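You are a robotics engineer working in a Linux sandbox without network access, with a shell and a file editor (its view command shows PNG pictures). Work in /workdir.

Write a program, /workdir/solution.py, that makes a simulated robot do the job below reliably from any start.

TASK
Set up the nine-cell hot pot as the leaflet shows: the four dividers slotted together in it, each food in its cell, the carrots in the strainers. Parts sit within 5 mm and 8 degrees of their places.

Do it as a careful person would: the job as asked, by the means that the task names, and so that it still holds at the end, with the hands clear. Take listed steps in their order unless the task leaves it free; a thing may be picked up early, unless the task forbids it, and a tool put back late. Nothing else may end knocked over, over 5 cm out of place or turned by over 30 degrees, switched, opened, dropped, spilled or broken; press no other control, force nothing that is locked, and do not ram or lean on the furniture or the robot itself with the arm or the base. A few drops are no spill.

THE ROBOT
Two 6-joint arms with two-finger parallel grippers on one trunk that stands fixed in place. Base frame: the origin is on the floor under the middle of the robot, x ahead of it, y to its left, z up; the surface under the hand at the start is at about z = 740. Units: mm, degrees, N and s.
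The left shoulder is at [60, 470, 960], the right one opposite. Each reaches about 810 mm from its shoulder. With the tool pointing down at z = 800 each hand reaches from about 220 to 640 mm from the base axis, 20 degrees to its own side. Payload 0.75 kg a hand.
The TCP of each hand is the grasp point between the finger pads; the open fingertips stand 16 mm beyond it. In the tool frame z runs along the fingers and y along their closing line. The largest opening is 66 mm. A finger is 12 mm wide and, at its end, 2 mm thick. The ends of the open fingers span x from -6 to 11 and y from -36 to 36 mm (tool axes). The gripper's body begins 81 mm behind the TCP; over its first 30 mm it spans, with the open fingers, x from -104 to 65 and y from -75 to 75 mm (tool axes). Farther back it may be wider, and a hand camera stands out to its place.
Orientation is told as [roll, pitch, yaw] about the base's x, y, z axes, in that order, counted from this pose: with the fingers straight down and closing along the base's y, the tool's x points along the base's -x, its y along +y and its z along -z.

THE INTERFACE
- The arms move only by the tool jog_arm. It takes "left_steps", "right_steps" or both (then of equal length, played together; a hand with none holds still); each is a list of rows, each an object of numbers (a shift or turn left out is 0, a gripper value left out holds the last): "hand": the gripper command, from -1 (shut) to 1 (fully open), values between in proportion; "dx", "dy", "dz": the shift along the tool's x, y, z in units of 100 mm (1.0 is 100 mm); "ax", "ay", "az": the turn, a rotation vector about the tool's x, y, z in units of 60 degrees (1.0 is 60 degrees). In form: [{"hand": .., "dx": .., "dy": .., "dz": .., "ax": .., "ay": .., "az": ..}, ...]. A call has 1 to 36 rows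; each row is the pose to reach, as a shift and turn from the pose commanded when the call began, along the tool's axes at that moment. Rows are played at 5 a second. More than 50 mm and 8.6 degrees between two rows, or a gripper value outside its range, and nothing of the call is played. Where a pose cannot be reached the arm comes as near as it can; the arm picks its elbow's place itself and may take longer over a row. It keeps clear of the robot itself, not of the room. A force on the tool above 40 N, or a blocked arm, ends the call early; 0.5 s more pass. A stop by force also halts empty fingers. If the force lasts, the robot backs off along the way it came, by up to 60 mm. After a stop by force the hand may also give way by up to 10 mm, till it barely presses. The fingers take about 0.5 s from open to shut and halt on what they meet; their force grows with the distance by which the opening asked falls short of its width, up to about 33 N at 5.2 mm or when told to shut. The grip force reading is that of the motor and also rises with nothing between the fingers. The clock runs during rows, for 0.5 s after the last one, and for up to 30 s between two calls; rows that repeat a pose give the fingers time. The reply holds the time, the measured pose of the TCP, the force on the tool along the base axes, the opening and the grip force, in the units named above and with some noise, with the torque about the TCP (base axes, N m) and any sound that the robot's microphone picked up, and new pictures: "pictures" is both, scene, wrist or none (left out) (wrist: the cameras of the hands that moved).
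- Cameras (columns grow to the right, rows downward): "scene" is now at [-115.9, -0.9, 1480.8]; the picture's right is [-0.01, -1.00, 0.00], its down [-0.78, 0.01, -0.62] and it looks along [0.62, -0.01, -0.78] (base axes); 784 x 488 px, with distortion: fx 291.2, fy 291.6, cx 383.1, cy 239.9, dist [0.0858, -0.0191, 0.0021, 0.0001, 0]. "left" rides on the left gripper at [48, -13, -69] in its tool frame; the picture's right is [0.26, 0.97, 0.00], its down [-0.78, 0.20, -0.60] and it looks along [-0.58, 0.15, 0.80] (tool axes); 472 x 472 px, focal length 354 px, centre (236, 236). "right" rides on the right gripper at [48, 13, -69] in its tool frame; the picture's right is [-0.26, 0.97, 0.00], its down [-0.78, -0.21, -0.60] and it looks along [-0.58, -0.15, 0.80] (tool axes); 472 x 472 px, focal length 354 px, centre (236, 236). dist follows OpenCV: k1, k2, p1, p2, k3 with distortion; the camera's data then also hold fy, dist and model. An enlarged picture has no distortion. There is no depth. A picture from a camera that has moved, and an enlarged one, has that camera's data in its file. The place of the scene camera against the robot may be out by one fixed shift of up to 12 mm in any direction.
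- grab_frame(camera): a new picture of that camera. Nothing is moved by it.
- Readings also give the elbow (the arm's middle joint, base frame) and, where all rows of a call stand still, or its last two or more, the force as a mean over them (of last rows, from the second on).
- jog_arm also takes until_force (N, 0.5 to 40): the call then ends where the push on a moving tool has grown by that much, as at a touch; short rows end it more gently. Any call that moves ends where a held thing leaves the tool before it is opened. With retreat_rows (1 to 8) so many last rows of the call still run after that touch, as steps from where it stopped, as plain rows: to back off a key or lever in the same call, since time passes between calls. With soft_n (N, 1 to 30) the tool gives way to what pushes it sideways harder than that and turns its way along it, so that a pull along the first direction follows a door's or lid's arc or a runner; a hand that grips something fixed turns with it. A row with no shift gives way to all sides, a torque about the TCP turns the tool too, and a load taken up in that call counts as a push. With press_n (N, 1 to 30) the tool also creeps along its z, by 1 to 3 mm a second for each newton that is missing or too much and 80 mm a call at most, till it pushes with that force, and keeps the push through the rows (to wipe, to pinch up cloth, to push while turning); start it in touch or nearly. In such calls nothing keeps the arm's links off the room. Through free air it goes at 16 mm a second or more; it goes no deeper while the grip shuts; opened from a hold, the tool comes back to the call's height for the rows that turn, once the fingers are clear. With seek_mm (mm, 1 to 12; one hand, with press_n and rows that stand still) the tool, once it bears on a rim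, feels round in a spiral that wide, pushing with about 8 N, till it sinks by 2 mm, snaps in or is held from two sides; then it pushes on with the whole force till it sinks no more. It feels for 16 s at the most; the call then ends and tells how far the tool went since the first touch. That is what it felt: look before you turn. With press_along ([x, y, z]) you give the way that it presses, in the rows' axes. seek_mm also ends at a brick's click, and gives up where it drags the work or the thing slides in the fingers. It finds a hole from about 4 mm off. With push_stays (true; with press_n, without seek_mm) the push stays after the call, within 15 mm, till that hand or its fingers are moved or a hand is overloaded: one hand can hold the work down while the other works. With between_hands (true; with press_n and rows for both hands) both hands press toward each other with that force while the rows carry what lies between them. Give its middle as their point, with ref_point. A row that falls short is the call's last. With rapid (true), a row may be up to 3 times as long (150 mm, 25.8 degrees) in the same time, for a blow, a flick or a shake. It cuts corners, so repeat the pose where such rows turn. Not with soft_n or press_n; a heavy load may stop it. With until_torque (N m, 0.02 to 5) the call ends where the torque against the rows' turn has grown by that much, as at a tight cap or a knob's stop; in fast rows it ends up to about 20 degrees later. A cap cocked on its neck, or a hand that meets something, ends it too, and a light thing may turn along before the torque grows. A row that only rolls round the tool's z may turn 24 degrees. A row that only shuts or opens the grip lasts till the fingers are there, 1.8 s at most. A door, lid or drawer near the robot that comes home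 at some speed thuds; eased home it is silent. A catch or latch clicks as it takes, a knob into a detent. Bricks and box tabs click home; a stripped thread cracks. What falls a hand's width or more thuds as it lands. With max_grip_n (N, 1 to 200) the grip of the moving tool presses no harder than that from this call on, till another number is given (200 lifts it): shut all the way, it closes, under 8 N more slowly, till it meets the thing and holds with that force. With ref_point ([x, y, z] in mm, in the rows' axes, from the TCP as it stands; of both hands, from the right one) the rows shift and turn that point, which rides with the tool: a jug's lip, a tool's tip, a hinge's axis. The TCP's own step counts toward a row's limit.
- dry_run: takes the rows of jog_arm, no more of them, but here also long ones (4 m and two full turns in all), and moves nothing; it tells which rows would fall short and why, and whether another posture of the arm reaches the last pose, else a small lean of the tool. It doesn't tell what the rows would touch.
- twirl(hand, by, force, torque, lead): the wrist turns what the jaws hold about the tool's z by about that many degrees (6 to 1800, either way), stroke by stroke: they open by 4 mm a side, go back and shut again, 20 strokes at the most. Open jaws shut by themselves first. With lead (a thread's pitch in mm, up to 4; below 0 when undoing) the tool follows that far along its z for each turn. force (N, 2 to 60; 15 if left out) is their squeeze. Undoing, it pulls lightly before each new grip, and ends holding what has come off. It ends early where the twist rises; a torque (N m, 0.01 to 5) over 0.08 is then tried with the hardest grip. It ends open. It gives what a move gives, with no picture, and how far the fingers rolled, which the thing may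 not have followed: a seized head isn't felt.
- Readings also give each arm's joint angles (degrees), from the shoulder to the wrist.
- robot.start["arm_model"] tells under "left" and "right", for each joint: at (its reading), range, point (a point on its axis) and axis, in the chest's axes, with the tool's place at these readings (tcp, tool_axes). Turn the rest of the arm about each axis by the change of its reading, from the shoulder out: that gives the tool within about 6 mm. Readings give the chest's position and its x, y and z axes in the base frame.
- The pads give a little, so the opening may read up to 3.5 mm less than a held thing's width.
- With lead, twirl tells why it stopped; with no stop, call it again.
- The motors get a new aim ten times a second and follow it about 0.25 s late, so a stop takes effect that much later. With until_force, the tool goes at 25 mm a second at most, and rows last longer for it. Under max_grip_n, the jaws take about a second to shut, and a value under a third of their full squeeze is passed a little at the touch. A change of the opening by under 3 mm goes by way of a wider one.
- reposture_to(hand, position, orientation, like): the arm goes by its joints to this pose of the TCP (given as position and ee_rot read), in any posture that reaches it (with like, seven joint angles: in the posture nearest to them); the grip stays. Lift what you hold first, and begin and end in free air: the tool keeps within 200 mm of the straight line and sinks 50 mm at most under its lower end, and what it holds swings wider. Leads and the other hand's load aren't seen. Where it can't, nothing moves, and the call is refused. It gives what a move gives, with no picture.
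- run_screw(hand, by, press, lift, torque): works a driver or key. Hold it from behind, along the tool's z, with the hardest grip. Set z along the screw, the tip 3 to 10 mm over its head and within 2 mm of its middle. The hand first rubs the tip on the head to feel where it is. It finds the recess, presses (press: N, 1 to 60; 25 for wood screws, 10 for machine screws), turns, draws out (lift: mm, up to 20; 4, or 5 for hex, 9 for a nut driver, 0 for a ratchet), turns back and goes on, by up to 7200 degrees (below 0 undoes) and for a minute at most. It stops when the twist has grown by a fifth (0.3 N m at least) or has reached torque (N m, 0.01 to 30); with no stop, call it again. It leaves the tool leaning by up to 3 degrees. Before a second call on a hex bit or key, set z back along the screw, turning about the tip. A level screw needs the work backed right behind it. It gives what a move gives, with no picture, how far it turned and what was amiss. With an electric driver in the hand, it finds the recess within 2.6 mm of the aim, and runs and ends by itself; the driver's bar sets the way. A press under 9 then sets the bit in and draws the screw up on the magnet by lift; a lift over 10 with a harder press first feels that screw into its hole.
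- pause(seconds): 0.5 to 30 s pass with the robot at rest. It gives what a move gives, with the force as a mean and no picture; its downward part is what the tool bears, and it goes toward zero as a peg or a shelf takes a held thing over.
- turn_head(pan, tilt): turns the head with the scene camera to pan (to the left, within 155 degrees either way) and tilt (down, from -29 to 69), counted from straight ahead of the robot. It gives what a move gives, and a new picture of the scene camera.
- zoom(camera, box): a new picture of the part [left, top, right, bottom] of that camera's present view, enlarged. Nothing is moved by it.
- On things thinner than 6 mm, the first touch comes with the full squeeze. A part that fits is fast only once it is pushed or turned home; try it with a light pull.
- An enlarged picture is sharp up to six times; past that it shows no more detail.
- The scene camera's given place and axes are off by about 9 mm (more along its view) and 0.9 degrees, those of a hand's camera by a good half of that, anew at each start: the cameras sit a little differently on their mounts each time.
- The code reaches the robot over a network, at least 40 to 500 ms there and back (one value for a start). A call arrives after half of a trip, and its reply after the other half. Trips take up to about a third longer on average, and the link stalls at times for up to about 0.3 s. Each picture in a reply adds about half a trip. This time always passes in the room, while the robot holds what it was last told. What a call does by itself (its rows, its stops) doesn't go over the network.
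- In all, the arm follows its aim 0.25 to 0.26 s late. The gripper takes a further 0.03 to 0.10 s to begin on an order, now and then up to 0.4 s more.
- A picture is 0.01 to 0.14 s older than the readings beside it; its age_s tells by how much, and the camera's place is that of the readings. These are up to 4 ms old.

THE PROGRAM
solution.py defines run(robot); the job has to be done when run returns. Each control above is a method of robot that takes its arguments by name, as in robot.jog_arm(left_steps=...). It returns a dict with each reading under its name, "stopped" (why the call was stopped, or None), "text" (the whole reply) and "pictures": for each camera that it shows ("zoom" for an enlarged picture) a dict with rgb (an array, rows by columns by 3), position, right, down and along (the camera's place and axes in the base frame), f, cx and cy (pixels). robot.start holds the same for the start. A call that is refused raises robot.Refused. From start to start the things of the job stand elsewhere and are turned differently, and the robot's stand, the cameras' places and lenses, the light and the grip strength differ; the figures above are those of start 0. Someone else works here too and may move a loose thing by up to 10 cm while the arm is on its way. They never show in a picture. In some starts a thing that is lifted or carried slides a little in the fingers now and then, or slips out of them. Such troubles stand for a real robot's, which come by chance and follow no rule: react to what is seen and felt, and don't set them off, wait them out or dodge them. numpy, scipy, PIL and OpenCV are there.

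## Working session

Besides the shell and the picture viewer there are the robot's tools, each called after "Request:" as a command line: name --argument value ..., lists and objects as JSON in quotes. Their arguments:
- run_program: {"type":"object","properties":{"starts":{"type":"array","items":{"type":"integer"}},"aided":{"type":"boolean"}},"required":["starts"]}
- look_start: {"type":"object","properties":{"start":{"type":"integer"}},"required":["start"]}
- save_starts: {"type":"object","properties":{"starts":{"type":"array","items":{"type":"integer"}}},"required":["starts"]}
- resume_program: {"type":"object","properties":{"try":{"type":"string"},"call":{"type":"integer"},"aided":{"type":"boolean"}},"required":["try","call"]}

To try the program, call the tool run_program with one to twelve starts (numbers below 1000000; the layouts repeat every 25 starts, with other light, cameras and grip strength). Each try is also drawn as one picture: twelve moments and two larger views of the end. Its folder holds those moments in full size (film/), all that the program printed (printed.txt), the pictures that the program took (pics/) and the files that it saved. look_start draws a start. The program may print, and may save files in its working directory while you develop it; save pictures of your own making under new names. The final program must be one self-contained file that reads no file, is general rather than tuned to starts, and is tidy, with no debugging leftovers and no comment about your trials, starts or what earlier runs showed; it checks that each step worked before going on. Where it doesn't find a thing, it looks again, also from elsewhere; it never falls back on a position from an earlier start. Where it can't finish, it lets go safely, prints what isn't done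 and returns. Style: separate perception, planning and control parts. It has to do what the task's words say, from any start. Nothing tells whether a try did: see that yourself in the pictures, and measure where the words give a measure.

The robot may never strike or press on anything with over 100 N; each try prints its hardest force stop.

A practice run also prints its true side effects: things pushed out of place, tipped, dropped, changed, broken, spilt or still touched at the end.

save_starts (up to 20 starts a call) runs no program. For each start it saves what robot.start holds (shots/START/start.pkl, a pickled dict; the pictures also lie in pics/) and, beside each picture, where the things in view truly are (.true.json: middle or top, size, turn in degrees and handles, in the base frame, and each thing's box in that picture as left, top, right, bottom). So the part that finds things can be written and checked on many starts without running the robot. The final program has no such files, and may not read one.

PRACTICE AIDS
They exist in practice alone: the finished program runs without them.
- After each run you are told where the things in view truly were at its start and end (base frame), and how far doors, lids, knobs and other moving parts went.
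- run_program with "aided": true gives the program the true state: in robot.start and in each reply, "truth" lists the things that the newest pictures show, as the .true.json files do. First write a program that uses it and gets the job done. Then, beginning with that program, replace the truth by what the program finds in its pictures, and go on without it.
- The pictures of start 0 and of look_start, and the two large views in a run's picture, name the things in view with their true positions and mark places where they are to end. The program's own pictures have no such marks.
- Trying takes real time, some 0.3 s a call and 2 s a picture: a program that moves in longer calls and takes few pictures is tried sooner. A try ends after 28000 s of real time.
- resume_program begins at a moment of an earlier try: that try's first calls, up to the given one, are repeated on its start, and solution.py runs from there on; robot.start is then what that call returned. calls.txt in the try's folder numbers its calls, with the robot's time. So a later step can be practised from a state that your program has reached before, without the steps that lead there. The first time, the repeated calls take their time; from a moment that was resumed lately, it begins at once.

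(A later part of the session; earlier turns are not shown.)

```bash
cd /workdir && cat src/e_fit.py src/f_find.py src/g_calibration.py
```

```text
# ======================================================================================
# Perception: fitting shapes to pictures
# ======================================================================================


def hidden(points, eye, boxes):
    """Which points lie behind one of the (pose, half sizes) boxes, seen from the eye."""
    rays = points.reshape(-1, 3) - eye
    length, rays = np.linalg.norm(rays, axis=1), unit(rays)
    result = np.zeros(len(rays), bool)
    for place, half in boxes:
        to_box = place[:3, 3] - eye
        near = np.flatnonzero(to_box @ to_box - (rays @ to_box) ** 2 < half @ half)
        middle, local = to_box @ place[:3, :3], rays[near] @ place[:3, :3] + 1e-9
        a, b = (middle - half) / local, (middle + half) / local
        enter = np.maximum(np.minimum(a, b).max(axis=1), 0.0)
        result[near] |= np.minimum(np.maximum(a, b).min(axis=1), length[near]) > enter + 0.5
    return result.reshape(points.shape[:-1])


class View:
    """A picture, the pose of its camera (right, down, along) and the pixels that the robot hides."""

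    CHANNELS = np.array([[0.33, 0.34, 0.33], [1.0, -1.0, 0.0], [0.0, 1.0, -1.0]], np.float32)

    def __init__(self, picture):
        self.rgb = np.ascontiguousarray(picture["rgb"], np.uint8)
        self.channels = cv2.GaussianBlur(self.rgb.astype(np.float32) @ self.CHANNELS.T, (0, 0), 0.6)
        axes = np.stack([picture["right"], picture["down"], picture["along"]], axis=1)
        self.told = pose(picture["position"], Rotation.from_matrix(axes).as_matrix())
        self.pose = self.told
        self.focal, self.centre = picture["f"], np.array([picture["cx"], picture["cy"]]) - 0.5
        self.size = np.array(self.rgb.shape[1::-1])
        self.blocked = np.zeros(self.rgb.shape[:2], np.uint8)

    @property
    def eye(self):
        return self.pose[:3, 3]

    def depth(self, points):
        return (points - self.eye) @ self.pose[:3, 2]

    def project(self, points):
        local = (points - self.eye) @ self.pose[:3, :3]
        return self.centre + self.focal * local[..., :2] / np.maximum(local[..., 2:], 3.0)

    def on_level(self, pixels, z):
        """Where the rays through the pixels meet the height z."""
        flat = (np.asarray(pixels, float) - self.centre) / self.focal
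        rays = flat @ self.pose[:3, :2].T + self.pose[:3, 2]
        return self.eye + rays * (z - self.eye[2]) / np.minimum(rays[..., 2:], -1e-3)

    def outline(self, points):
        return cv2.convexHull(np.clip(np.round(self.project(points)), -9000, 9000).astype(np.int32))

    def block(self, points, margin):
        hull = self.outline(points)
        cv2.fillConvexPoly(self.blocked, hull, 1)
        cv2.polylines(self.blocked, [hull], True, 1, max(1, int(2 * margin)))

    def shows(self, pixels):
        inside = np.all((pixels > 2) & (pixels < self.size - 3), axis=-1)
        index = np.clip(np.round(pixels), 0, self.size - 1).astype(int)
        return inside & (self.blocked[index[..., 1], index[..., 0]] == 0)

    def sample(self, pixels, image=None):
        """The channels (or another image of this view) at pixels of any array shape."""
        image = self.channels if image is None else image
        grid = np.asarray(pixels, np.float32).reshape(len(pixels), -1, 2)
        values = cv2.remap(image, grid, None, cv2.INTER_LINEAR, borderMode=cv2.BORDER_REPLICATE)
        return values.reshape(pixels.shape[:-1] + image.shape[2:])


class Probe:
    """The picture's edges found across each visible piece of a shape at a guessed pose."""

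    CANDIDATES = 10
    HALF_CONTRAST = 2.5
    STEP = 0.5

    def __init__(self, view, shape, place, spread, boxes):
        self.view = view
        ends, weight = shape.seen_from(carry(inverse(place), view.eye))
        world = carry(place, ends)
        along = np.linspace(0.1, 0.9, 7)[:, None]
        points = world[:, :1] + along * (world[:, 1:] - world[:, :1])
        pixels = view.project(points)
        length = np.linalg.norm(pixels[:, -1] - pixels[:, 0], axis=1)
        keep = view.shows(pixels).all(axis=1) & (view.depth(points).min(axis=1) > 20) & (length > 1.5)
        keep[keep] = ~hidden(points[keep, ::3], view.eye, list(boxes) + shape.boxes_at(place)).any(axis=1)
        self.ends, pixels = ends[keep], pixels[keep]
        self.weight = weight[keep] * np.clip(length[keep] / 8, 0.3, 1)
        self.middle = view.project(world[keep].mean(axis=1))
        tangent = unit(pixels[:, -1] - pixels[:, 0])
        self.normal = np.stack([-tangent[:, 1], tangent[:, 0]], axis=1)
        self.blur = np.hypot(0.7, 0.3 * view.focal / view.depth(points[keep, 3]))
        self.slope = (self.offsets(np.array([nudged(place, 1e-3 * column) for column in spread.T])) / 1e-3).T
        self.reach = np.minimum(3 * np.linalg.norm(self.slope, axis=1) + 3 * self.blur + 1, 130)
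        if len(self.ends):
            self.search(pixels)

    def search(self, pixels):
        count = max(int(self.reach.max() / self.STEP) + 3, self.CANDIDATES)
        steps = np.arange(-count, count + 1) * self.STEP
        across = pixels[:, None] + steps[None, :, None, None] * self.normal[:, None, None]
        profile = self.view.sample(across).mean(axis=2)
        rise = np.linalg.norm(np.gradient(profile, self.STEP, axis=1), axis=2)
        before, after = np.roll(rise, 1, axis=1), np.roll(rise, -1, axis=1)
        valid = (rise > before) & (rise >= after) & self.view.shows(across[:, :, 3])
        valid &= np.abs(steps) <= self.reach[:, None]
        crest = np.maximum(rise - 0.7 * ndimage.grey_opening(rise, size=(1, 13)) - 0.4, 0)
        strength = valid * crest / (crest + self.HALF_CONTRAST)
        nearness = 1 - 0.3 * (steps / self.reach[:, None]) ** 2
        best = np.argsort(-strength * nearness, axis=1)[:, :self.CANDIDATES]
        exact = steps + self.STEP * 0.5 * (before - after) / np.minimum(before - 2 * rise + after, -1e-6)
        self.found = np.take_along_axis(np.where(valid, exact, 0), best, axis=1).astype(np.float32)
        self.strength = np.take_along_axis(strength, best, axis=1).astype(np.float32)

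    def offsets(self, places):
        """How far across its search line each piece lies, for each of many poses."""
        world = self.ends.reshape(-1, 3) @ places[:, :3, :3].transpose(0, 2, 1) + places[:, None, :3, 3]
        pixels = self.view.project(world).reshape(len(places), -1, 2, 2)
        start, run = pixels[:, :, 0] - self.middle, pixels[:, :, 1] - pixels[:, :, 0]
        crossing = self.normal[:, 0] * run[..., 1] - self.normal[:, 1] * run[..., 0]
        return (start[..., 0] * run[..., 1] - start[..., 1] * run[..., 0]) / np.minimum(crossing, -0.3)

    def match(self, places, slack):
        """For each pose and piece: the way to the best edge, its support and the tolerance used."""
        tolerance = np.hypot(self.blur, slack * self.reach).astype(np.float32)
        misses = self.found - self.offsets(places).astype(np.float32)[..., None]
        support = self.strength / (1 + 0.25 * (misses / tolerance[:, None]) ** 2) ** 2
        best = support.argmax(axis=2)[..., None]
        return (np.take_along_axis(misses, best, axis=2)[..., 0],
                np.take_along_axis(support, best, axis=2)[..., 0] * self.weight, tolerance)


class Fit:
    """A fitted pose; information is about twists along its own axes, from the pictures alone."""

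    def __init__(self, place, support=0.0, amount=0.0, information=np.zeros((6, 6)), state=np.zeros(1)):
        self.pose, self.support, self.amount = place, support, amount
        self.information, self.state = information, state
        self.quality = support / max(amount, 1e-6)
        self.score = support - 0.25 * amount - 0.2 * state @ state

    def good(self, quality=0.42, support=6.0):
        return self.quality > quality and self.support > support


def spread_of(shift, degrees):
    """Standard deviations of a twist as the columns of a matrix; a zero holds that direction."""
    sizes = np.r_[np.broadcast_to(shift, 3), np.broadcast_to(degrees, 3) * DEG]
    return np.diag(sizes)[:, sizes > 0]


def spread_about(pivot, place, spread):
    """A spread along the axes of the pose pivot, told along the axes of place."""
    seen = inverse(place) @ pivot
    rotation = seen[:3, :3]
    return np.block([[rotation, np.cross(np.eye(3), seen[:3, 3]) @ rotation], [0 * rotation, rotation]]) @ spread


class Fitter:
    """Finds the pose near a guess at which a shape's edges lie on edges of the views."""

    def __init__(self, views, shape, guess, spread, boxes=()):
        self.views, self.shape, self.guess, self.spread, self.boxes = views, shape, guess, spread, boxes
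        self.random = np.random.default_rng(0)

    def poses(self, states):
        twists = states @ self.spread.T
        steps = np.tile(np.eye(4), (len(states), 1, 1))
        steps[:, :3, :3], steps[:, :3, 3] = Rotation.from_rotvec(twists[:, 3:]).as_matrix(), twists[:, :3]
        return self.guess @ steps

    def descend(self, state, scale, count, slacks):
        """Lets many starts around a state slide onto the nearest edges; best first."""
        place = self.poses(state[None])[0]
        probes = [Probe(view, self.shape, place, self.spread * scale, self.boxes) for view in self.views]
        probes = [probe for probe in probes if len(probe.ends)]
        if not probes:
            return [Fit(place, state=state)]
        slope = np.concatenate([probe.slope for probe in probes]) / scale
        states = state + scale * self.random.normal(size=(count, len(state))) * np.linspace(0, 1.4, count)[:, None] ** 0.5
        for slack in slacks:
            places = self.poses(states)
            matches = [probe.match(places, slack) for probe in probes]
            miss, support, tolerance = (np.concatenate(part, axis=-1) for part in zip(*matches))
            weighted = (support / tolerance**2)[:, None] * slope.T
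            stiffness = weighted @ slope
            pull = weighted @ miss[..., None] - states[..., None]
            states = states + np.linalg.solve(stiffness + np.eye(len(state)), pull)[..., 0]
        amount = sum(probe.weight.sum() for probe in probes)
        unmix, total, places = np.linalg.pinv(self.spread), support.sum(axis=1), self.poses(states)
        fits = []
        for k in np.argsort(0.2 * np.sum(states**2, axis=1) - total):
            if all(np.abs(slope @ (states[k] - fit.state)).max() > 2.5 for fit in fits):
                fits.append(Fit(places[k], total[k], amount, unmix.T @ stiffness[k] @ unmix, states[k]))
            if len(fits) == 4:
                break
        return fits

    def polish(self, state):
        return self.descend(state, 0.01, 1, (0.2, 0, 0, 0))[0]

    def best(self, effort=1):
        state = np.zeros(self.spread.shape[1])
        slacks = (0.15, 0.15, 0.1, 0.07, 0.05, 0.03, 0.02, 0.01)
        fits = self.descend(state, 1.0, 40 * effort, slacks)
        for scale, kept in ((0.6, 4), (0.35, 3), (0.12, 2))[0 if effort > 1 else 1:]:
            found = [fit for start in fits[:kept] for fit in self.descend(start.state, scale, 12 * effort, slacks)[:2]]
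            fits = sorted((self.polish(fit.state) for fit in found), key=lambda fit: -fit.score)
        return self.polish(fits[0].state)


def fit_shape(views, shape, guess, spread, boxes=(), effort=1):
    return Fitter(views, shape, guess, spread, boxes).best(effort)


# ======================================================================================
# Perception: first guesses from colour and outline
# ======================================================================================

WORK_AREA = np.array([[160.0, -420.0], [820.0, 500.0]])


def colour_mask(view, kind):
    """The pixels that have the colour of a food or of a strainer's grip, judged against the green table."""
    rgb = cv2.GaussianBlur(view.rgb.astype(np.float32), (0, 0), 1.0) + 1
    red, green, blue = np.moveaxis(rgb, 2, 0)
    table = (red < 0.72 * green) & (blue < 1.04 * green) & (blue > 0.78 * green)
    if table.mean() > 0.05:
        red, green, blue = np.moveaxis(rgb * (80, 145, 134) / np.median(rgb[table], axis=0), 2, 0)
    red, blue = red / green, blue / green
    mask = {"strainer": (blue > 1.6) & (red < 0.6) & (blue * green > 115),
            "carrot": (red > 1.2) & (blue < 0.96),
            "soup": (red > 1.3) & (blue > 0.96),
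            "corn": (red > 0.8) & (red < 1.2) & (blue < 0.8),
            "tofu": (red > 0.7) & (red < 1.1) & (blue > 0.82) & (blue < 1.08) & (green > 125),
            "mushroom": (red > 0.76) & (red < 1.3) & (blue > 0.9) & (blue < 1.4) & (green < 115)}[kind]
    return (mask & (view.blocked == 0)).astype(np.float32)


class TopView:
    """The work area as if seen from straight above, true for whatever lies at one height."""

    STEP = 2.0

    def __init__(self, view, level):
        xs, ys = (np.arange(low, high, self.STEP) for low, high in WORK_AREA.T)
        self.points = np.stack(np.meshgrid(xs, ys, [level], indexing="ij"), axis=-1)[:, :, 0]
        self.view, self.pixels = view, view.project(self.points)
        self.shown = view.shows(self.pixels)

    def peaks(self, score, apart, count):
        tops = np.argwhere((score == ndimage.maximum_filter(score, int(apart / self.STEP) * 2 + 1)) & (score > 0))
        return [tuple(top) for top in tops[np.argsort(-score[tuple(tops.T)])[:count]]]

    def blobs(self, mask, radius, count):
        """Middles of the patches of a mask that have about this radius, clearest first."""
        flat = self.view.sample(self.pixels, mask) * self.shown
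        inner, outer = (cv2.GaussianBlur(flat, (0, 0), share * radius / self.STEP) for share in (0.65, 1.4))
        return [self.points[top] for top in self.peaks(inner - outer - 0.07, radius, count)]

    def outlines(self, lines, yaws, count):
        """(x, y, yaw) at which lines along a part's x and y lie best on edges, clearest first."""
        slopes = np.stack(np.gradient(self.view.sample(self.pixels), axis=(0, 1)), axis=-1)
        reach = int(np.linalg.norm(lines, axis=-1).max() / self.STEP) + 2
        best, best_yaw = np.zeros(self.shown.shape), np.zeros(self.shown.shape)
        for yaw in yaws:
            axes = turn(Z * yaw)[:2, :2].astype(np.float32)
            rises = [np.linalg.norm(slopes @ axis, axis=2) * self.shown for axis in axes.T]
            score = 0
            for k in (0, 1):
                stencil = np.zeros((2 * reach + 1,) * 2, np.float32)
                for line in lines[lines[:, 0, k] == lines[:, 1, k]]:
                    cv2.line(stencil, *np.round(line @ axes.T / self.STEP + reach).astype(int)[:, ::-1].tolist(), 1)
                edge = np.maximum(rises[k] - 2 * rises[1 - k], 0)
                edge = cv2.blur(cv2.dilate(edge / (edge + 4), np.ones((3, 3))), (3, 3))
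                score = score + cv2.filter2D(edge, -1, stencil, borderType=cv2.BORDER_CONSTANT)
            best_yaw[score > best] = yaw
            best = np.maximum(best, score)
        return [(*self.points[top][:2], best_yaw[top]) for top in self.peaks(best, 14, count)]


def sides_of(x, y):
    corners = rectangle(x, y, 0)[:, :2]
    return np.stack([corners[:-1], corners[1:]], axis=1)


def coloured_share(view, kind, place, boxes):
    """How much of what should show of a part's coloured body has its colour."""
    body = carry(place, SHAPES[kind].bodies[-1])
    points = body * 0.85 + body.mean(axis=0) * 0.15
    pixels = view.project(points[~hidden(points, view.eye, boxes)])
    pixels = pixels[view.shows(pixels)]
    return view.sample(pixels, colour_mask(view, kind)).mean() if len(pixels) else 0.0


# ======================================================================================
# Perception: where the cameras and the hands truly are
# ======================================================================================

SCENE_CAMERA_SPREAD = spread_of((7, 7, 13), 0.65)


def find_mount(view, reading, opening):
    """The pose of a hand's camera in the tool's frame, from how it sees its fingers."""
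    view.pose = inverse(reading) @ view.told
    spread = spread_about(view.pose, np.eye(4), spread_of((3.5, 3.5, 8), 0.3))
    fit = fit_shape([view], fingers_shape(opening), np.eye(4), spread, effort=6)
    return inverse(fit.pose) @ view.pose, fit


def levelling(camera, seen):
    """The likeliest error of the camera's pose, given that the thing seen stands flat on the table."""
    def flaws(state):
        place = nudged(camera, SCENE_CAMERA_SPREAD @ state) @ inverse(camera) @ seen
        return np.array([place[2, 3] - TABLE, place[0, 2], place[1, 2]])

    state = np.zeros(6)
    for _ in range(3):
        slope = np.array([flaws(state + 1e-3 * step) - flaws(state) for step in np.eye(6)]).T / 1e-3
        state = state - np.linalg.pinv(slope) @ flaws(state)
    return nudged(np.eye(4), SCENE_CAMERA_SPREAD @ state)


class Calibration:
    """Maps an arm's readings to its true pose: joint offsets, and small twists at base and tool."""

    SPREAD = np.repeat([2.2 * DEG, 12, 0.6 * DEG, 0.4, 0.3 * DEG], [6, 3, 3, 3, 3])
    LOCAL = spread_of(0.7, 0.25) ** 2
    PIVOT = np.array([400.0, 0.0, 800.0])

    def __init__(self, chain):
        self.chain = chain
        self.values, self.covariance = np.zeros(18), np.diag(self.SPREAD**2)
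        self.leftover, self.leftover_at = np.zeros(6), np.eye(4)
        side = np.sign(chain.shoulder[1])
        usual = [tool_pose((x, side * y, 850), 0) for x, y in ((300, 0), (300, 300), (450, 100), (550, 300))]
        self.sightings = [(place, place, spread_of(9, 10) ** 2) for place in usual]
        self.solve()

    def ends(self):
        base = pose(self.PIVOT + self.values[6:9], turn(self.values[9:12])) @ pose(-self.PIVOT)
        return base, nudged(np.eye(4), self.values[12:])

    def modelled(self, reading):
        base, tool = self.ends()
        return base @ self.chain.tool(self.chain.joints(reading) + self.values[:6]) @ tool

    def local(self, place):
        """What the model missed at the newest sighting; it fades with the distance from there."""
        distance, angle = gap(place, self.leftover_at)
        return self.leftover * np.exp(-(distance / 130) ** 2 - (angle / (35 * DEG)) ** 2)

    def true_pose(self, reading):
        place = self.modelled(reading)
        return nudged(place, self.local(place))

    def reading_for(self, place):
        base, tool = self.ends()
        bare = inverse(base) @ nudged(place, -self.local(place)) @ inverse(tool)
        return self.chain.tool(self.chain.joints(bare) - self.values[:6])

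    def slope(self, reading):
        tool, points, axes = self.chain.frames(self.chain.joints(reading) + self.values[:6])
        shifts = np.r_[np.cross(axes, tool[:3, 3] - points), np.eye(3), np.cross(np.eye(3), tool[:3, 3] - self.PIVOT)]
        turns = np.r_[axes, np.zeros((3, 3)), np.eye(3)]
        return np.r_[np.c_[shifts @ tool[:3, :3], turns @ tool[:3, :3]], np.eye(6)].T

    def spread(self, reading):
        slope = self.slope(reading)
        return np.linalg.cholesky(slope @ self.covariance @ slope.T + 2 * self.LOCAL)

    def solve(self):
        for rounds in range(4):
            stiffness, pull = np.diag(self.SPREAD**-2), -self.values / self.SPREAD**2
            for reading, seen, noise in self.sightings:
                miss, slope = twist_between(self.modelled(reading), seen), self.slope(reading)
                weight = np.linalg.inv(noise + self.LOCAL)
                weight /= 1 + (rounds > 0) * miss @ weight @ miss / 20
                stiffness += slope.T @ weight @ slope
                pull += slope.T @ weight @ miss
            self.covariance = np.linalg.inv(stiffness)
            self.values += self.covariance @ pull

    def learn(self, reading, seen, information):
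        noise = np.linalg.inv(information + np.linalg.inv(spread_of(30, 20) ** 2))
        self.sightings.append((reading, seen, noise))
        self.solve()
        self.leftover_at = self.modelled(reading)
        self.leftover = self.LOCAL @ np.linalg.solve(self.LOCAL + noise, twist_between(self.leftover_at, seen))
```

```bash
cd /workdir && cat src/i_sight.py
```

```text
# ======================================================================================
# Perception: looking
# ======================================================================================


class Sight:
    """Takes pictures and keeps the world and the arms' calibration up to date. It moves no arm."""

    def __init__(self, link, arms, world):
        self.link, self.arms, self.world = link, arms, world
        self.scene_camera = link.readings["pictures"]["scene"]
        self.scene_error = None
        self.recent = []

    def aim_head(self):
        self.scene_camera = self.link.call("turn_head", pan=0, tilt=50)["pictures"]["scene"]

    def hide_arms(self, view, own=None):
        for arm in self.arms:
            tool = arm.pose
            if arm is own:
                for side in (-1, 1):
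                    tip, knuckle, root = (finger_corners(side, arm.opening, back) for back in (0, 55, 80))
                    base = np.r_[knuckle + 12 * Z, root]
                    view.block(carry(tool, np.r_[tip, knuckle]), 4)
                    view.block(carry(tool, np.r_[base, base + 40 * side * Y]), 4)
                continue
            cube = np.array(list(itertools.product((-38, 38), repeat=3)))
            joints = arm.chain.frames(arm.chain.joints(tool))[1][1:4]
            links = [np.r_[a + cube, b + cube] for a, b in zip(joints, joints[1:])]
            for piece in list(carry(tool, hand_pieces(arm.opening)).reshape(-1, 8, 3)) + links:
                if view.depth(piece).min() > 10:
                    view.block(piece, 3 * view.focal / view.depth(piece).mean())

    def scene_view(self, points):
        """An enlarged picture of the scene camera that shows the points."""
        camera = self.scene_camera
        local = (points - camera["position"]) @ np.array([camera["right"], camera["down"], camera["along"]]).T
        lens = np.array([[camera["f"], 0, camera["cx"]], [0, camera.get("fy", camera["f"]), camera["cy"]], [0, 0, 1]])
        distortion = np.array(camera.get("dist", np.zeros(5)), float)
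        pixels = cv2.projectPoints(local, np.zeros(3), np.zeros(3), lens, distortion)[0][:, 0]
        size = np.array(camera["rgb"].shape[1::-1])
        half = size * np.clip(((np.ptp(pixels, axis=0) + 24) / size).max(), 1 / 6, 1) / 2
        middle = np.clip((pixels.min(axis=0) + pixels.max(axis=0)) / 2, half, size - half)
        box = np.round(np.r_[middle - half, middle + half]).astype(int).tolist()
        view = View(self.link.call("zoom", camera="scene", box=box)["pictures"]["zoom"])
        if self.scene_error is not None:
            view.pose = view.told @ self.scene_error
        self.hide_arms(view)
        return view

    def view_of(self, points):
        """Like scene_view, but a close picture taken since the last move serves again."""
        self.recent = [(time, view) for time, view in self.recent if time == self.link.moves]
        for _, view in self.recent:
            pixels = view.project(points)
            if np.all((pixels > 4) & (pixels < view.size - 4)):
                return view
        self.recent.append((self.link.moves, self.scene_view(points)))
        return self.recent[-1][1]

    def picture(self, arm):
        return View(self.link.call("grab_frame", camera=arm.side)["pictures"][arm.side])

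    def find_camera(self, arm):
        """Measures where a hand's camera sits; tells whether the fingers showed clearly."""
        arm.mount, fit = find_mount(self.picture(arm), arm.reading, arm.opening)
        note("mount", arm.side, fit)
        return fit.good(0.7, 20)

    def hand_view(self, arm):
        view = self.picture(arm)
        view.pose = arm.pose @ arm.mount
        self.hide_arms(view, own=arm)
        return view

    def bearings(self, arm, without=()):
        """A hand's picture, and whether the things around were where they should be and told its pose."""
        view, tool = self.hand_view(arm), arm.pose
        unhidden = view.blocked.copy()
        for thing in self.world.parts:
            if thing.holder:
                view.block(thing.corners(thing.holder.held_pose), 6)
        spread = arm.calibration.spread(arm.reading)
        effort = 4 if np.linalg.norm(spread[3:]) > 1.5 * DEG else 1
        fit = fit_shape([view], shape_of(self.world.standing(without), tool), tool, spread, effort=effort)
        view.blocked = unhidden
        note("bearings", arm.side, fit, twist_between(fit.pose, tool))
        trusted = fit.good(0.48, 8) and np.linalg.norm(fit.state) < 6
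        if trusted:
            arm.calibration.learn(arm.reading, tool @ inverse(fit.pose) @ tool, fit.information)
            view.pose = arm.pose @ arm.mount
        return view, trusted

    def fit_thing(self, thing, views, guess, spread, effort=1):
        return fit_shape(views, thing.shape, guess, spread, self.world.boxes([thing]), effort)

    def fit_standing(self, thing, view, guess, reach, degrees, effort=1):
        """Fits a part that may have slid and turned on its floor; None if it isn't there."""
        lean = 1.2 * (thing.kind in DIVIDERS)
        degrees *= {"corn": 0, "carrot": 0, "mushroom": 2}.get(thing.kind, 0.25 if lean else 1)
        foot = flat_pose(*guess[:2, 3], thing.corners(guess)[:, 2].min(), yaw_of(guess))
        spread = spread_about(foot, guess, spread_of((reach, reach, lean), (lean, lean / 3, degrees)))
        fit = self.fit_thing(thing, [view], guess, spread, effort)
        share = coloured_share(view, thing.kind, fit.pose, self.world.boxes([thing])) if thing.shape.bodies else 1
        note("standing", thing.kind, fit, share, twist_between(guess, fit.pose))
        return fit if fit.good(0.36, 4) and share > 0.25 else None

    def confirm(self, thing, view, reach=2.0):
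        """Updates a part that is still about where it was; tells whether it is."""
        fit = self.fit_standing(thing, view, thing.pose, reach, 1.5 * reach)
        if fit:
            thing.pose = fit.pose
        return fit is not None

    def confirm_held(self, arm, views):
        """Updates how a part sits in the fingers; tells whether it is there."""
        thing, guess = arm.held, arm.held_pose
        spread = spread_about(arm.pose, guess, spread_of((3, 1.2, 3), (0.8, 3, 0.8)))
        fit = self.fit_thing(thing, views, guess, spread, 2)
        note("held", thing.kind, fit, twist_between(np.eye(4), inverse(arm.pose) @ fit.pose @ inverse(arm.grip)))
        if fit.good(0.4, 4):
            arm.grip = inverse(arm.pose) @ fit.pose
        return fit.good(0.4, 4)

    def confirm_vessel(self, vessel, reach=3.0):
        """The same for the pot, tray or rack, together with what is in it."""
        group = self.world.with_contents(vessel)
        view = self.view_of(np.concatenate([thing.corners() for thing in group]))
        shown = [vessel] if vessel is self.world.pot else group
        fit = fit_shape([view], shape_of(shown, vessel.pose), vessel.pose,
                        spread_of((reach, reach, 0), (0, 0, reach / 3)), self.world.boxes(shown), effort=2)
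        note("vessel", vessel.kind, fit, twist_between(vessel.pose, fit.pose))
        if fit.good(0.45, 12):
            self.world.move(vessel, fit.pose)
        return fit.good(0.45, 12)

    def wide_view(self):
        return self.scene_view(np.array(list(itertools.product((230, WORK_AREA[1, 0]), WORK_AREA[:, 1], (740, 800)))))

    def search_vessel(self, wide, shape, lines, level, yaws, without):
        spread = spread_of((7, 5, 0), (0, 0, 1.5))
        fits = []
        for x, y, yaw in TopView(wide, TABLE + level).outlines(lines, yaws, 5):
            guess = flat_pose(x, y, TABLE, yaw)
            unlevelled = spread_about(wide.pose, guess, SCENE_CAMERA_SPREAD)
            fits.append(fit_shape([wide], shape, guess, unlevelled if self.scene_error is None else spread,
                                  self.world.boxes(without), effort=2))
        note("search", *fits)
        return max(fits, key=lambda fit: fit.score)

    def search_pot(self, wide):
        pot = self.world.pot
        group = self.world.with_contents(pot)
        fit = self.search_vessel(wide, pot.shape, sides_of(117, 117), POT_RIM, np.arange(-45, 45, 2) * DEG, group)
        if not fit.good(0.45, 25):
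            return False
        if pot.pose is None:
            view = self.scene_view(pot.corners(fit.pose))
            seen = self.fit_thing(pot, [view], fit.pose, spread_of(4, 1), effort=3).pose
            self.scene_error = levelling(view.told, seen)
            wide.pose = wide.told @ self.scene_error
            pot.pose = view.told @ self.scene_error @ inverse(view.told) @ seen
        else:
            self.world.move(pot, fit.pose)
        return self.confirm_vessel(pot)

    def search_tray(self, wide):
        tray = self.world.tray
        fit = self.search_vessel(wide, tray.shape, sides_of(TRAY_HALF, TRAY_HALF), TRAY_RIM,
                                 np.arange(-45, 45, 2) * DEG, self.world.with_contents(tray))
        if fit.good(0.45, 15):
            if tray.pose is not None:
                self.world.move(tray, fit.pose)
            tray.pose = fit.pose
        return fit.good(0.45, 15) and self.confirm_vessel(tray)

    def search_rack(self, wide):
        rack = self.world.rack
        group = self.world.with_contents(rack)
        slots = rack_slots(np.eye(4)) if rack.pose is None else [inverse(rack.pose) @ part.pose for part in group[1:]]
        if not slots:
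            return False
        shape = Shape.joined([(rack.shape, np.eye(4))] + [(SHAPES["upper divider"], slot) for slot in slots])
        lines = np.array([[(end * DIVIDER_LENGTH / 2, slot[1, 3]) for end in (-1, 1)] for slot in slots])
        fit = self.search_vessel(wide, shape, lines, RACK_FLOOR + DIVIDER_HEIGHT, np.arange(-60, 60, 2) * DEG, group)
        if fit.good(0.4, 20):
            if rack.pose is not None:
                self.world.move(rack, fit.pose)
            rack.pose = fit.pose
        return fit.good(0.4, 20)

    def is_taken(self, place, reach):
        """Whether a part that has been found stands there already."""
        return any(np.linalg.norm(part.position[:2] - place[:2, 3]) < reach
                   for part in self.world.standing() if part in self.world.parts)

    def search_divider(self, thing, places):
        other = Thing(DIVIDERS[1 - DIVIDERS.index(thing.kind)])
        for place in places:
            if not self.is_taken(place, 15):
                view = self.view_of(thing.corners(place))
                fit, flipped = (self.fit_standing(part, view, place, 2, 2, 2) for part in (thing, other))
                if fit and not (flipped and flipped.score > fit.score):
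                    return fit.pose
        return None

    def search_coloured(self, thing, wide):
        strainer = thing.kind == "strainer"
        middle = STRAINER_GRIP if strainer else Z * FOOD_SIZES[thing.kind][1] * 0.6
        top = TopView(wide, TABLE + TRAY_FLOOR + middle[2])
        tray_yaw = 0 if self.world.tray.pose is None else yaw_of(self.world.tray.pose)
        yaws = np.arange(0, 360, 20) if strainer else (0,) if thing.kind in ROUND_FOODS else (0, 30, -30)
        for spot in top.blobs(colour_mask(wide, thing.kind), 12 if strainer else 22, 6):
            guesses = [flat_pose(*spot, tray_yaw + yaw * DEG) @ pose(-middle) for yaw in yaws]
            guesses = [at_height(guess, self.world.floor(guess[:3, 3], thing.kind)) for guess in guesses]
            if any(part.kind in FOOD_SIZES and not strainer and np.linalg.norm(part.position[:2] - spot[:2]) < 25
                   or part.kind == thing.kind and np.linalg.norm(carry(part.pose, middle) - spot) < 20
                   for part in self.world.standing()):
                continue
            view = self.view_of(np.concatenate([thing.corners(guess) for guess in guesses]))
            fits = [fit for guess in guesses if (fit := self.fit_standing(thing, view, guess, 4, 8, 2))]
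            if fits:
                return max(fits, key=lambda fit: fit.score).pose
        return None

    def survey(self, divider_seats=()):
        """Finds everything that is in no hand: where it was or else anywhere. Returns what is missing."""
        world = self.world
        wide = functools.cache(self.wide_view)
        missing = []
        for vessel, search in ((world.pot, self.search_pot), (world.tray, self.search_tray), (world.rack, self.search_rack)):
            if not (vessel.pose is not None and self.confirm_vessel(vessel)) and not search(wide()):
                missing.append(vessel)
        if world.pot in missing:
            return missing
        free = [part for part in world.parts if part.holder is None]
        lost = [part for part in free if part.pose is None or not self.confirm(part, self.view_of(part.corners()))]
        for part in lost:
            part.pose = None
        for part in lost:
            if part.kind in DIVIDERS:
                slots = [] if world.rack.pose is None else rack_slots(world.rack.pose)
                part.pose = self.search_divider(part, slots[::-1] + [world.pot.pose @ seat for seat in divider_seats])
            else:
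                part.pose = self.search_coloured(part, wide())
        return [part for part in lost if part.pose is None]
```

```bash
cd /workdir && cat src/k_plan.py
```

```text
# ======================================================================================
# Planning: the leaflet's layout
# ======================================================================================


class Seat:
    """Where a part belongs, in cells from the pot's middle: ahead, and to the left."""

    def __init__(self, kind, ahead, left, yaw=0):
        self.kind, self.name = kind, f"the {kind} at cell ({ahead:+g}, {left:+g})"
        height = POT_FLOOR + DIVIDER_HEIGHT / 2 * (kind in DIVIDERS) + CUP_FLOOR * (kind == "carrot")
        self.in_pot = flat_pose(ahead * CELL, left * CELL, height, yaw * DEG)

    def place(self, world):
        return world.pot.pose @ self.in_pot

    def occupant(self, world):
        middle = self.place(world)[:3, 3]
        return next((thing for thing in world.standing()
                     if thing.kind == self.kind and np.linalg.norm(thing.position - middle) < 30), None)

    def misfit(self, world):
        """How far its part is off, as a share of what the task allows."""
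        thing = self.occupant(world)
        if thing is None:
            return np.inf
        distance, angle = min((gap(thing.pose, place) for place in alike(self.kind, self.place(world))), key=lambda g: g[1])
        return max(distance / 5, (tilt_of(thing.pose) if self.kind in ROUND_FOODS else angle) / (8 * DEG))


SEATS = [Seat("lower divider", 0.5, 0, 90), Seat("lower divider", -0.5, 0, 90),
         Seat("upper divider", 0, -0.5), Seat("upper divider", 0, 0.5),
         Seat("strainer", 0, 1, 90), Seat("strainer", 0, -1, -90),
         Seat("tofu", 1, 0), Seat("tofu", -1, 0), Seat("corn", 1, 1), Seat("corn", -1, -1),
         Seat("soup", 0, 0), Seat("carrot", 0, 1), Seat("carrot", 0, -1),
         Seat("mushroom", -1, 1), Seat("mushroom", 1, -1)]


def alike(kind, place):
    """The poses in which a part looks the same as in this one."""
    count = 1 if kind == "strainer" else 2 if kind in DIVIDERS else 4
    return [place @ flat_pose(0, 0, 0, 2 * np.pi * k / count) for k in range(count)]


# ======================================================================================
# Planning: keeping clear
# ======================================================================================

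TRUNK_FRONT, TRUNK_TOP = 195.0, 838.0


class Prism(typing.NamedTuple):
    """An upright block with rounded corners in a part's frame; hollow if it has a wall."""
    half: tuple
    top: float
    corner: float = 0.0
    at: tuple = (0.0, 0.0)
    wall: float = np.inf

    def distance(self, points):
        """Seen from above."""
        beyond = np.abs(points[:, :2] - self.at) - self.half + self.corner
        outside = np.hypot(*np.maximum(beyond, 0).T) + np.minimum(beyond.max(axis=1), 0) - self.corner
        return np.maximum(outside, -outside - self.wall)


PRISMS = {
    "pot": [Prism((119, 119), POT_RIM, 13, wall=4.8), Prism((119, 119), POT_FLOOR, 13),
            *(Prism((39, 12), 59, at=(0, y)) for y in (-131, 131)),
            *(Prism((6, 4), 55, at=(x, y)) for x in (-CELL / 2, CELL / 2) for y in (-110, 110))],
    "tray": [Prism((TRAY_HALF,) * 2, TRAY_RIM, 13, wall=4), Prism((TRAY_HALF,) * 2, TRAY_FLOOR, 13)],
    "rack": [Prism(tuple(RACK_HALF), 29)],
    "strainer": [Prism((CUP_RADIUS,) * 2, CUP_HEIGHT, CUP_RADIUS, wall=1.0), Prism((6, 7), 100, 2, (STRAINER_GRIP[0], 0))],
    **{kind: [Prism((DIVIDER_LENGTH / 2, 1), DIVIDER_HEIGHT / 2)] for kind in DIVIDERS},
    **{kind: [Prism((width / 2,) * 2, height, width / 2 if kind in ROUND_FOODS else 2)]
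       for kind, (width, height) in FOOD_SIZES.items()}}


def skin(corners, spacing):
    """Points on the faces of a piece that is given by its 2 x 2 x 2 corners."""
    counts = [int(np.linalg.norm(np.diff(corners, axis=k), axis=-1).max() / spacing) + 2 for k in range(3)]
    grid = np.einsum("ai,bj,ck,ijkx->abcx", *(np.linspace((1, 0), (0, 1), count) for count in counts), corners)
    outside = np.ones(counts, bool)
    outside[1:-1, 1:-1, 1:-1] = False
    return grid[outside]


@functools.cache
def hand_points(opening):
    return np.concatenate([skin(piece, 2.5 if piece[..., 2].max() > 0 else 9) for piece in hand_pieces(opening)])


@functools.cache
def part_points(kind):
    if SHAPES[kind].bodies:
        return np.concatenate(SHAPES[kind].bodies)
    return skin(Thing(kind).corners(np.eye(4)).reshape(2, 2, 2, 3), 5)


def rise_needed(points, things, margin):
    """How far the points must rise to be above all that is under them or beside them within the margin."""
    rise = np.max(np.where(points[:, 0] < TRUNK_FRONT, TRUNK_TOP, TABLE) - points[:, 2])
    points = points[points[:, 2] < TABLE + 110 - rise]
    for thing in things:
        local = carry(inverse(thing.pose), points)
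        for prism in PRISMS[thing.kind]:
            low = local[local[:, 2] < prism.top - rise]
            rise = np.max(prism.top - low[prism.distance(low) < margin, 2], initial=rise)
    return rise


def route(world, arm, goal, opening, clearance=14.0):
    """Stations that take a hand and what it holds up, over everything, and down to the goal."""
    start = arm.pose
    points = hand_points(round(max(opening, arm.opening)))[::3]
    if arm.held:
        points = np.r_[points, carry(arm.grip, part_points(arm.held.kind))]
    low = min(start[2, 3], goal[2, 3])
    count = int(gap(start, goal)[0] / 15 + 2 * gap(start, arm.between(start, goal, 0.5))[1] / (8 * DEG)) + 2
    swept = [carry(at_height(arm.between(start, goal, share), low), points) for share in np.linspace(0, 1, count)]
    level = low + rise_needed(np.concatenate(swept), world.standing(), clearance) + clearance
    return [at_height(end, max(level, end[2, 3])) for end in (start, goal)] + [goal]


def viewpoint(arm, point, yaw, height):
    """A pose at that height from which the hand's camera looks at the point, leaning no more than it must."""
    outward = unit((point - arm.chain.shoulder) * (1, 1, 0))
    for lean in np.arange(0, 45, 5) * DEG:
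        tool = tool_pose((0, 0, height), np.arctan2(outward[1], outward[0]) + yaw, outward * np.tan(lean) - Z)
        eye, along = (tool @ arm.mount)[:3, 3], (tool @ arm.mount)[:3, 2]
        tool = shifted(tool, (point - eye - along * min((point[2] - eye[2]) / along[2], 300)) * (1, 1, 0))
        if arm.reaches(tool) and tool[0, 3] > TRUNK_FRONT + 30:
            return tool
    return None


def watchpoint(arm, pot):
    """A pose beside the pot from which one hand's camera sees what the other hand holds over it."""
    side = np.sign(arm.chain.shoulder[1])
    return pot.pose @ tool_pose((0, side * 235, 175), -side * 90 * DEG, (0, -side * 0.6, -1))


# ======================================================================================
# Planning: grasps and moves
# ======================================================================================

FINGER_GAP, RELEASE_GAP = 8.0, 1.5


class Grasp(typing.NamedTuple):
    """The tool's pose in the frame of the thing, and the thing's width between the fingers."""
    tool: np.ndarray
    width: float
    cost: float

    @property
    def opening(self):
        return max(self.width + 2 * FINGER_GAP, 24)


class Move(typing.NamedTuple):
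    cost: float
    arm: object
    thing: Thing
    grasp: Grasp
    goal: np.ndarray


def pinches(point, depth, widths, leans):
    """Grasps with the fingertips depth beyond a point; widths maps yaw to width. They lean about the closing line."""
    pad = FINGER_TIP - Z * depth
    return sorted((Grasp(tool_pose(point, yaw * DEG) @ pose(rotation=turn(Y * lean * DEG)) @ pose(-pad), width, (lean / 12) ** 2)
                   for yaw, width in widths.items() for lean in leans), key=lambda grasp: grasp.cost)


@functools.cache
def grasps(kind):
    if kind in DIVIDERS:
        return pinches(Z * (DIVIDER_HEIGHT / 2 - 9), 9, {0: 2, 180: 2}, range(-40, 41, 5))
    if kind == "strainer":
        return pinches(STRAINER_GRIP + Z * 2, 10, {0: 14, 90: 12, 180: 14, 270: 12}, range(-70, 71, 5))
    width, height = FOOD_SIZES[kind]
    yaws = range(0, 360, 45 if kind in ROUND_FOODS else 90)
    return pinches(Z * (12 if kind == "mushroom" else height - 6), 4, dict.fromkeys(yaws, width), range(-35, 36, 5))


def can_take(arm, grasp, place, things):
    tool = place @ grasp.tool
    return (arm.reaches(tool) and arm.reaches(shifted(tool, Z * 90), 6)
            and rise_needed(carry(tool, hand_points(grasp.opening)), things, 3) < -2)


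def release_height(tool, width, things):
    """How far short of its place a thing must be let go, for the fingers to have room."""
    return max(0.0, rise_needed(carry(tool, hand_points(width + 2 * RELEASE_GAP)), things, 1) + 0.5)


def placings(arms, thing, goals, things):
    """The ways to set the thing down at one of the goals, best first, however it is picked up."""
    moves = []
    for arm, goal, grasp in itertools.product(arms, goals, grasps(thing.kind)):
        tool = goal @ grasp.tool
        if arm.reaches(tool) and arm.reaches(shifted(tool, Z * 90), 6):
            drop = release_height(tool, grasp.width, things)
            if drop < (32 if thing.kind in FOOD_SIZES else 1):
                moves.append(Move(grasp.cost + drop + arm.strain(tool), arm, thing, grasp, goal))
    return sorted(moves, key=lambda move: move.cost)


def direct_move(thing, ways, things):
    """The best of the ways to set it down whose grasp can be had where the thing stands."""
    best = None
    for way in ways:
        for k, place in enumerate(alike(thing.kind, thing.pose)):
            cost = way.cost + way.arm.strain(place @ way.grasp.tool) + 3 * (k > 0 and thing.kind in FOOD_SIZES)
            if (best is None or cost < best.cost) and can_take(way.arm, way.grasp, place, things):
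                own = inverse(thing.pose) @ place
                best = Move(cost, way.arm, thing, way.grasp._replace(tool=own @ way.grasp.tool), way.goal @ inverse(own))
    return best


def free_spots(world, thing):
    """Places on the bare table, in the scene camera's view, where a part can be set down for a while."""
    things = world.standing([thing])
    disc = np.concatenate([circle(radius, TABLE + 1, 16) for radius in (15, 35)])
    return [(x, y) for x in range(275, 640, 40) for y in range(-320, 380, 40)
            if rise_needed(disc + (x, y, 0), things, 25) < 0]


def detour(world, arms, thing, ways):
    """The first of two moves, for a part that has to be set down and taken anew on its way."""
    things = world.standing([thing])
    takes = [take for arm in arms for take in itertools.islice(
        ((arm, grasp) for grasp in grasps(thing.kind) if can_take(arm, grasp, thing.pose, things + [thing])), 2)]
    options = []
    for (x, y), (arm, grasp), yaw in itertools.product(free_spots(world, thing), takes, range(0, 360, 30)):
        spot = flat_pose(x, y, TABLE, yaw_of(thing.pose) + yaw * DEG)
        if arm.chain.slack(spot @ grasp.tool) > 20:
            length = np.linalg.norm(spot[:3, 3] - thing.position) + gap(spot, ways[0].goal)[0]
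            cost = grasp.cost + arm.strain(spot @ grasp.tool) + length / 200 + gap(spot, thing.pose)[1]
            options += [(Move(cost + way.cost + way.arm.strain(spot @ way.grasp.tool), arm, thing, grasp, spot), way)
                        for way in ways[:6] if way.arm.chain.slack(spot @ way.grasp.tool) > 20]
    for move, way in sorted(options, key=lambda option: option[0].cost):
        if all(can_take(step.arm, step.grasp, move.goal, things) for step in (move, way)):
            return move
    return None


def plan_move(world, arms, seat):
    """The next move toward filling a seat, or None if there is none."""
    seated = [other.occupant(world) for other in SEATS]
    candidates = [thing for thing in world.standing() if thing.kind == seat.kind and thing not in seated]
    candidates = [seat.occupant(world)] if seat.occupant(world) else candidates
    if not candidates:
        return None
    ways = placings(arms, candidates[0], [seat.place(world)], world.standing([seat.occupant(world)]))
    moves = [direct_move(thing, ways, world.standing()) for thing in candidates]
    if ways and not any(moves) and seat.kind not in DIVIDERS:
        moves = [detour(world, arms, thing, [way for way in ways if way.arm is arm])
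                 for thing in candidates for arm in {way.arm.side: way.arm for way in ways}.values()]
    return min(filter(None, moves), key=lambda move: move.cost, default=None)


# ======================================================================================
# Planning: sliding the pot
# ======================================================================================

WORKPLACE = flat_pose(328, -5, TABLE)
POT_OUTLINE = np.concatenate([edge_shape(points).ends[:, 0] for points in (rounded_square(119, 13, 1), rectangle(39, 143, 48))])


def slid(a, b, share):
    return flat_pose(*(a + (b - a) * share)[:3, 3], yaw_of(a) + wrap(yaw_of(b) - yaw_of(a)) * share)


def pot_grasp(arm, places, things):
    """A pinch of the wall on the arm's own side that serves at all these places of the pot."""
    point = np.array([-74, np.sign(arm.chain.shoulder[1]) * POT_WALL, POT_RIM - 10])
    for grasp in pinches(point, 10, {0: 3}, range(-45, 46, 5)):
        if all(can_take(arm, grasp, place, things) for place in places):
            return grasp
    return None


def plan_slide(world, arms, wanted):
    """The place nearest to the wanted one to which the pot slides freely, and each arm's grasp for that."""
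    pot = world.pot
    things = world.standing(world.with_contents(pot))
    options = itertools.product(range(-60, 101, 20), range(-100, 101, 5), (14, 9, 5, 2))
    for x, y, margin in sorted(options, key=lambda o: np.hypot(o[0], o[1]) + 300 / o[2]):
        goal = shifted(wanted, (x, y, 0))
        swept = np.concatenate([carry(slid(pot.pose, goal, share), POT_OUTLINE) for share in np.linspace(0.1, 1, 28)])
        if goal[0, 3] >= WORKPLACE[0, 3] and rise_needed(swept, things, margin) < 0:
            holds = [pot_grasp(arm, (pot.pose, goal), things) for arm in arms]
            if all(holds):
                return goal, holds
    return None, None
```

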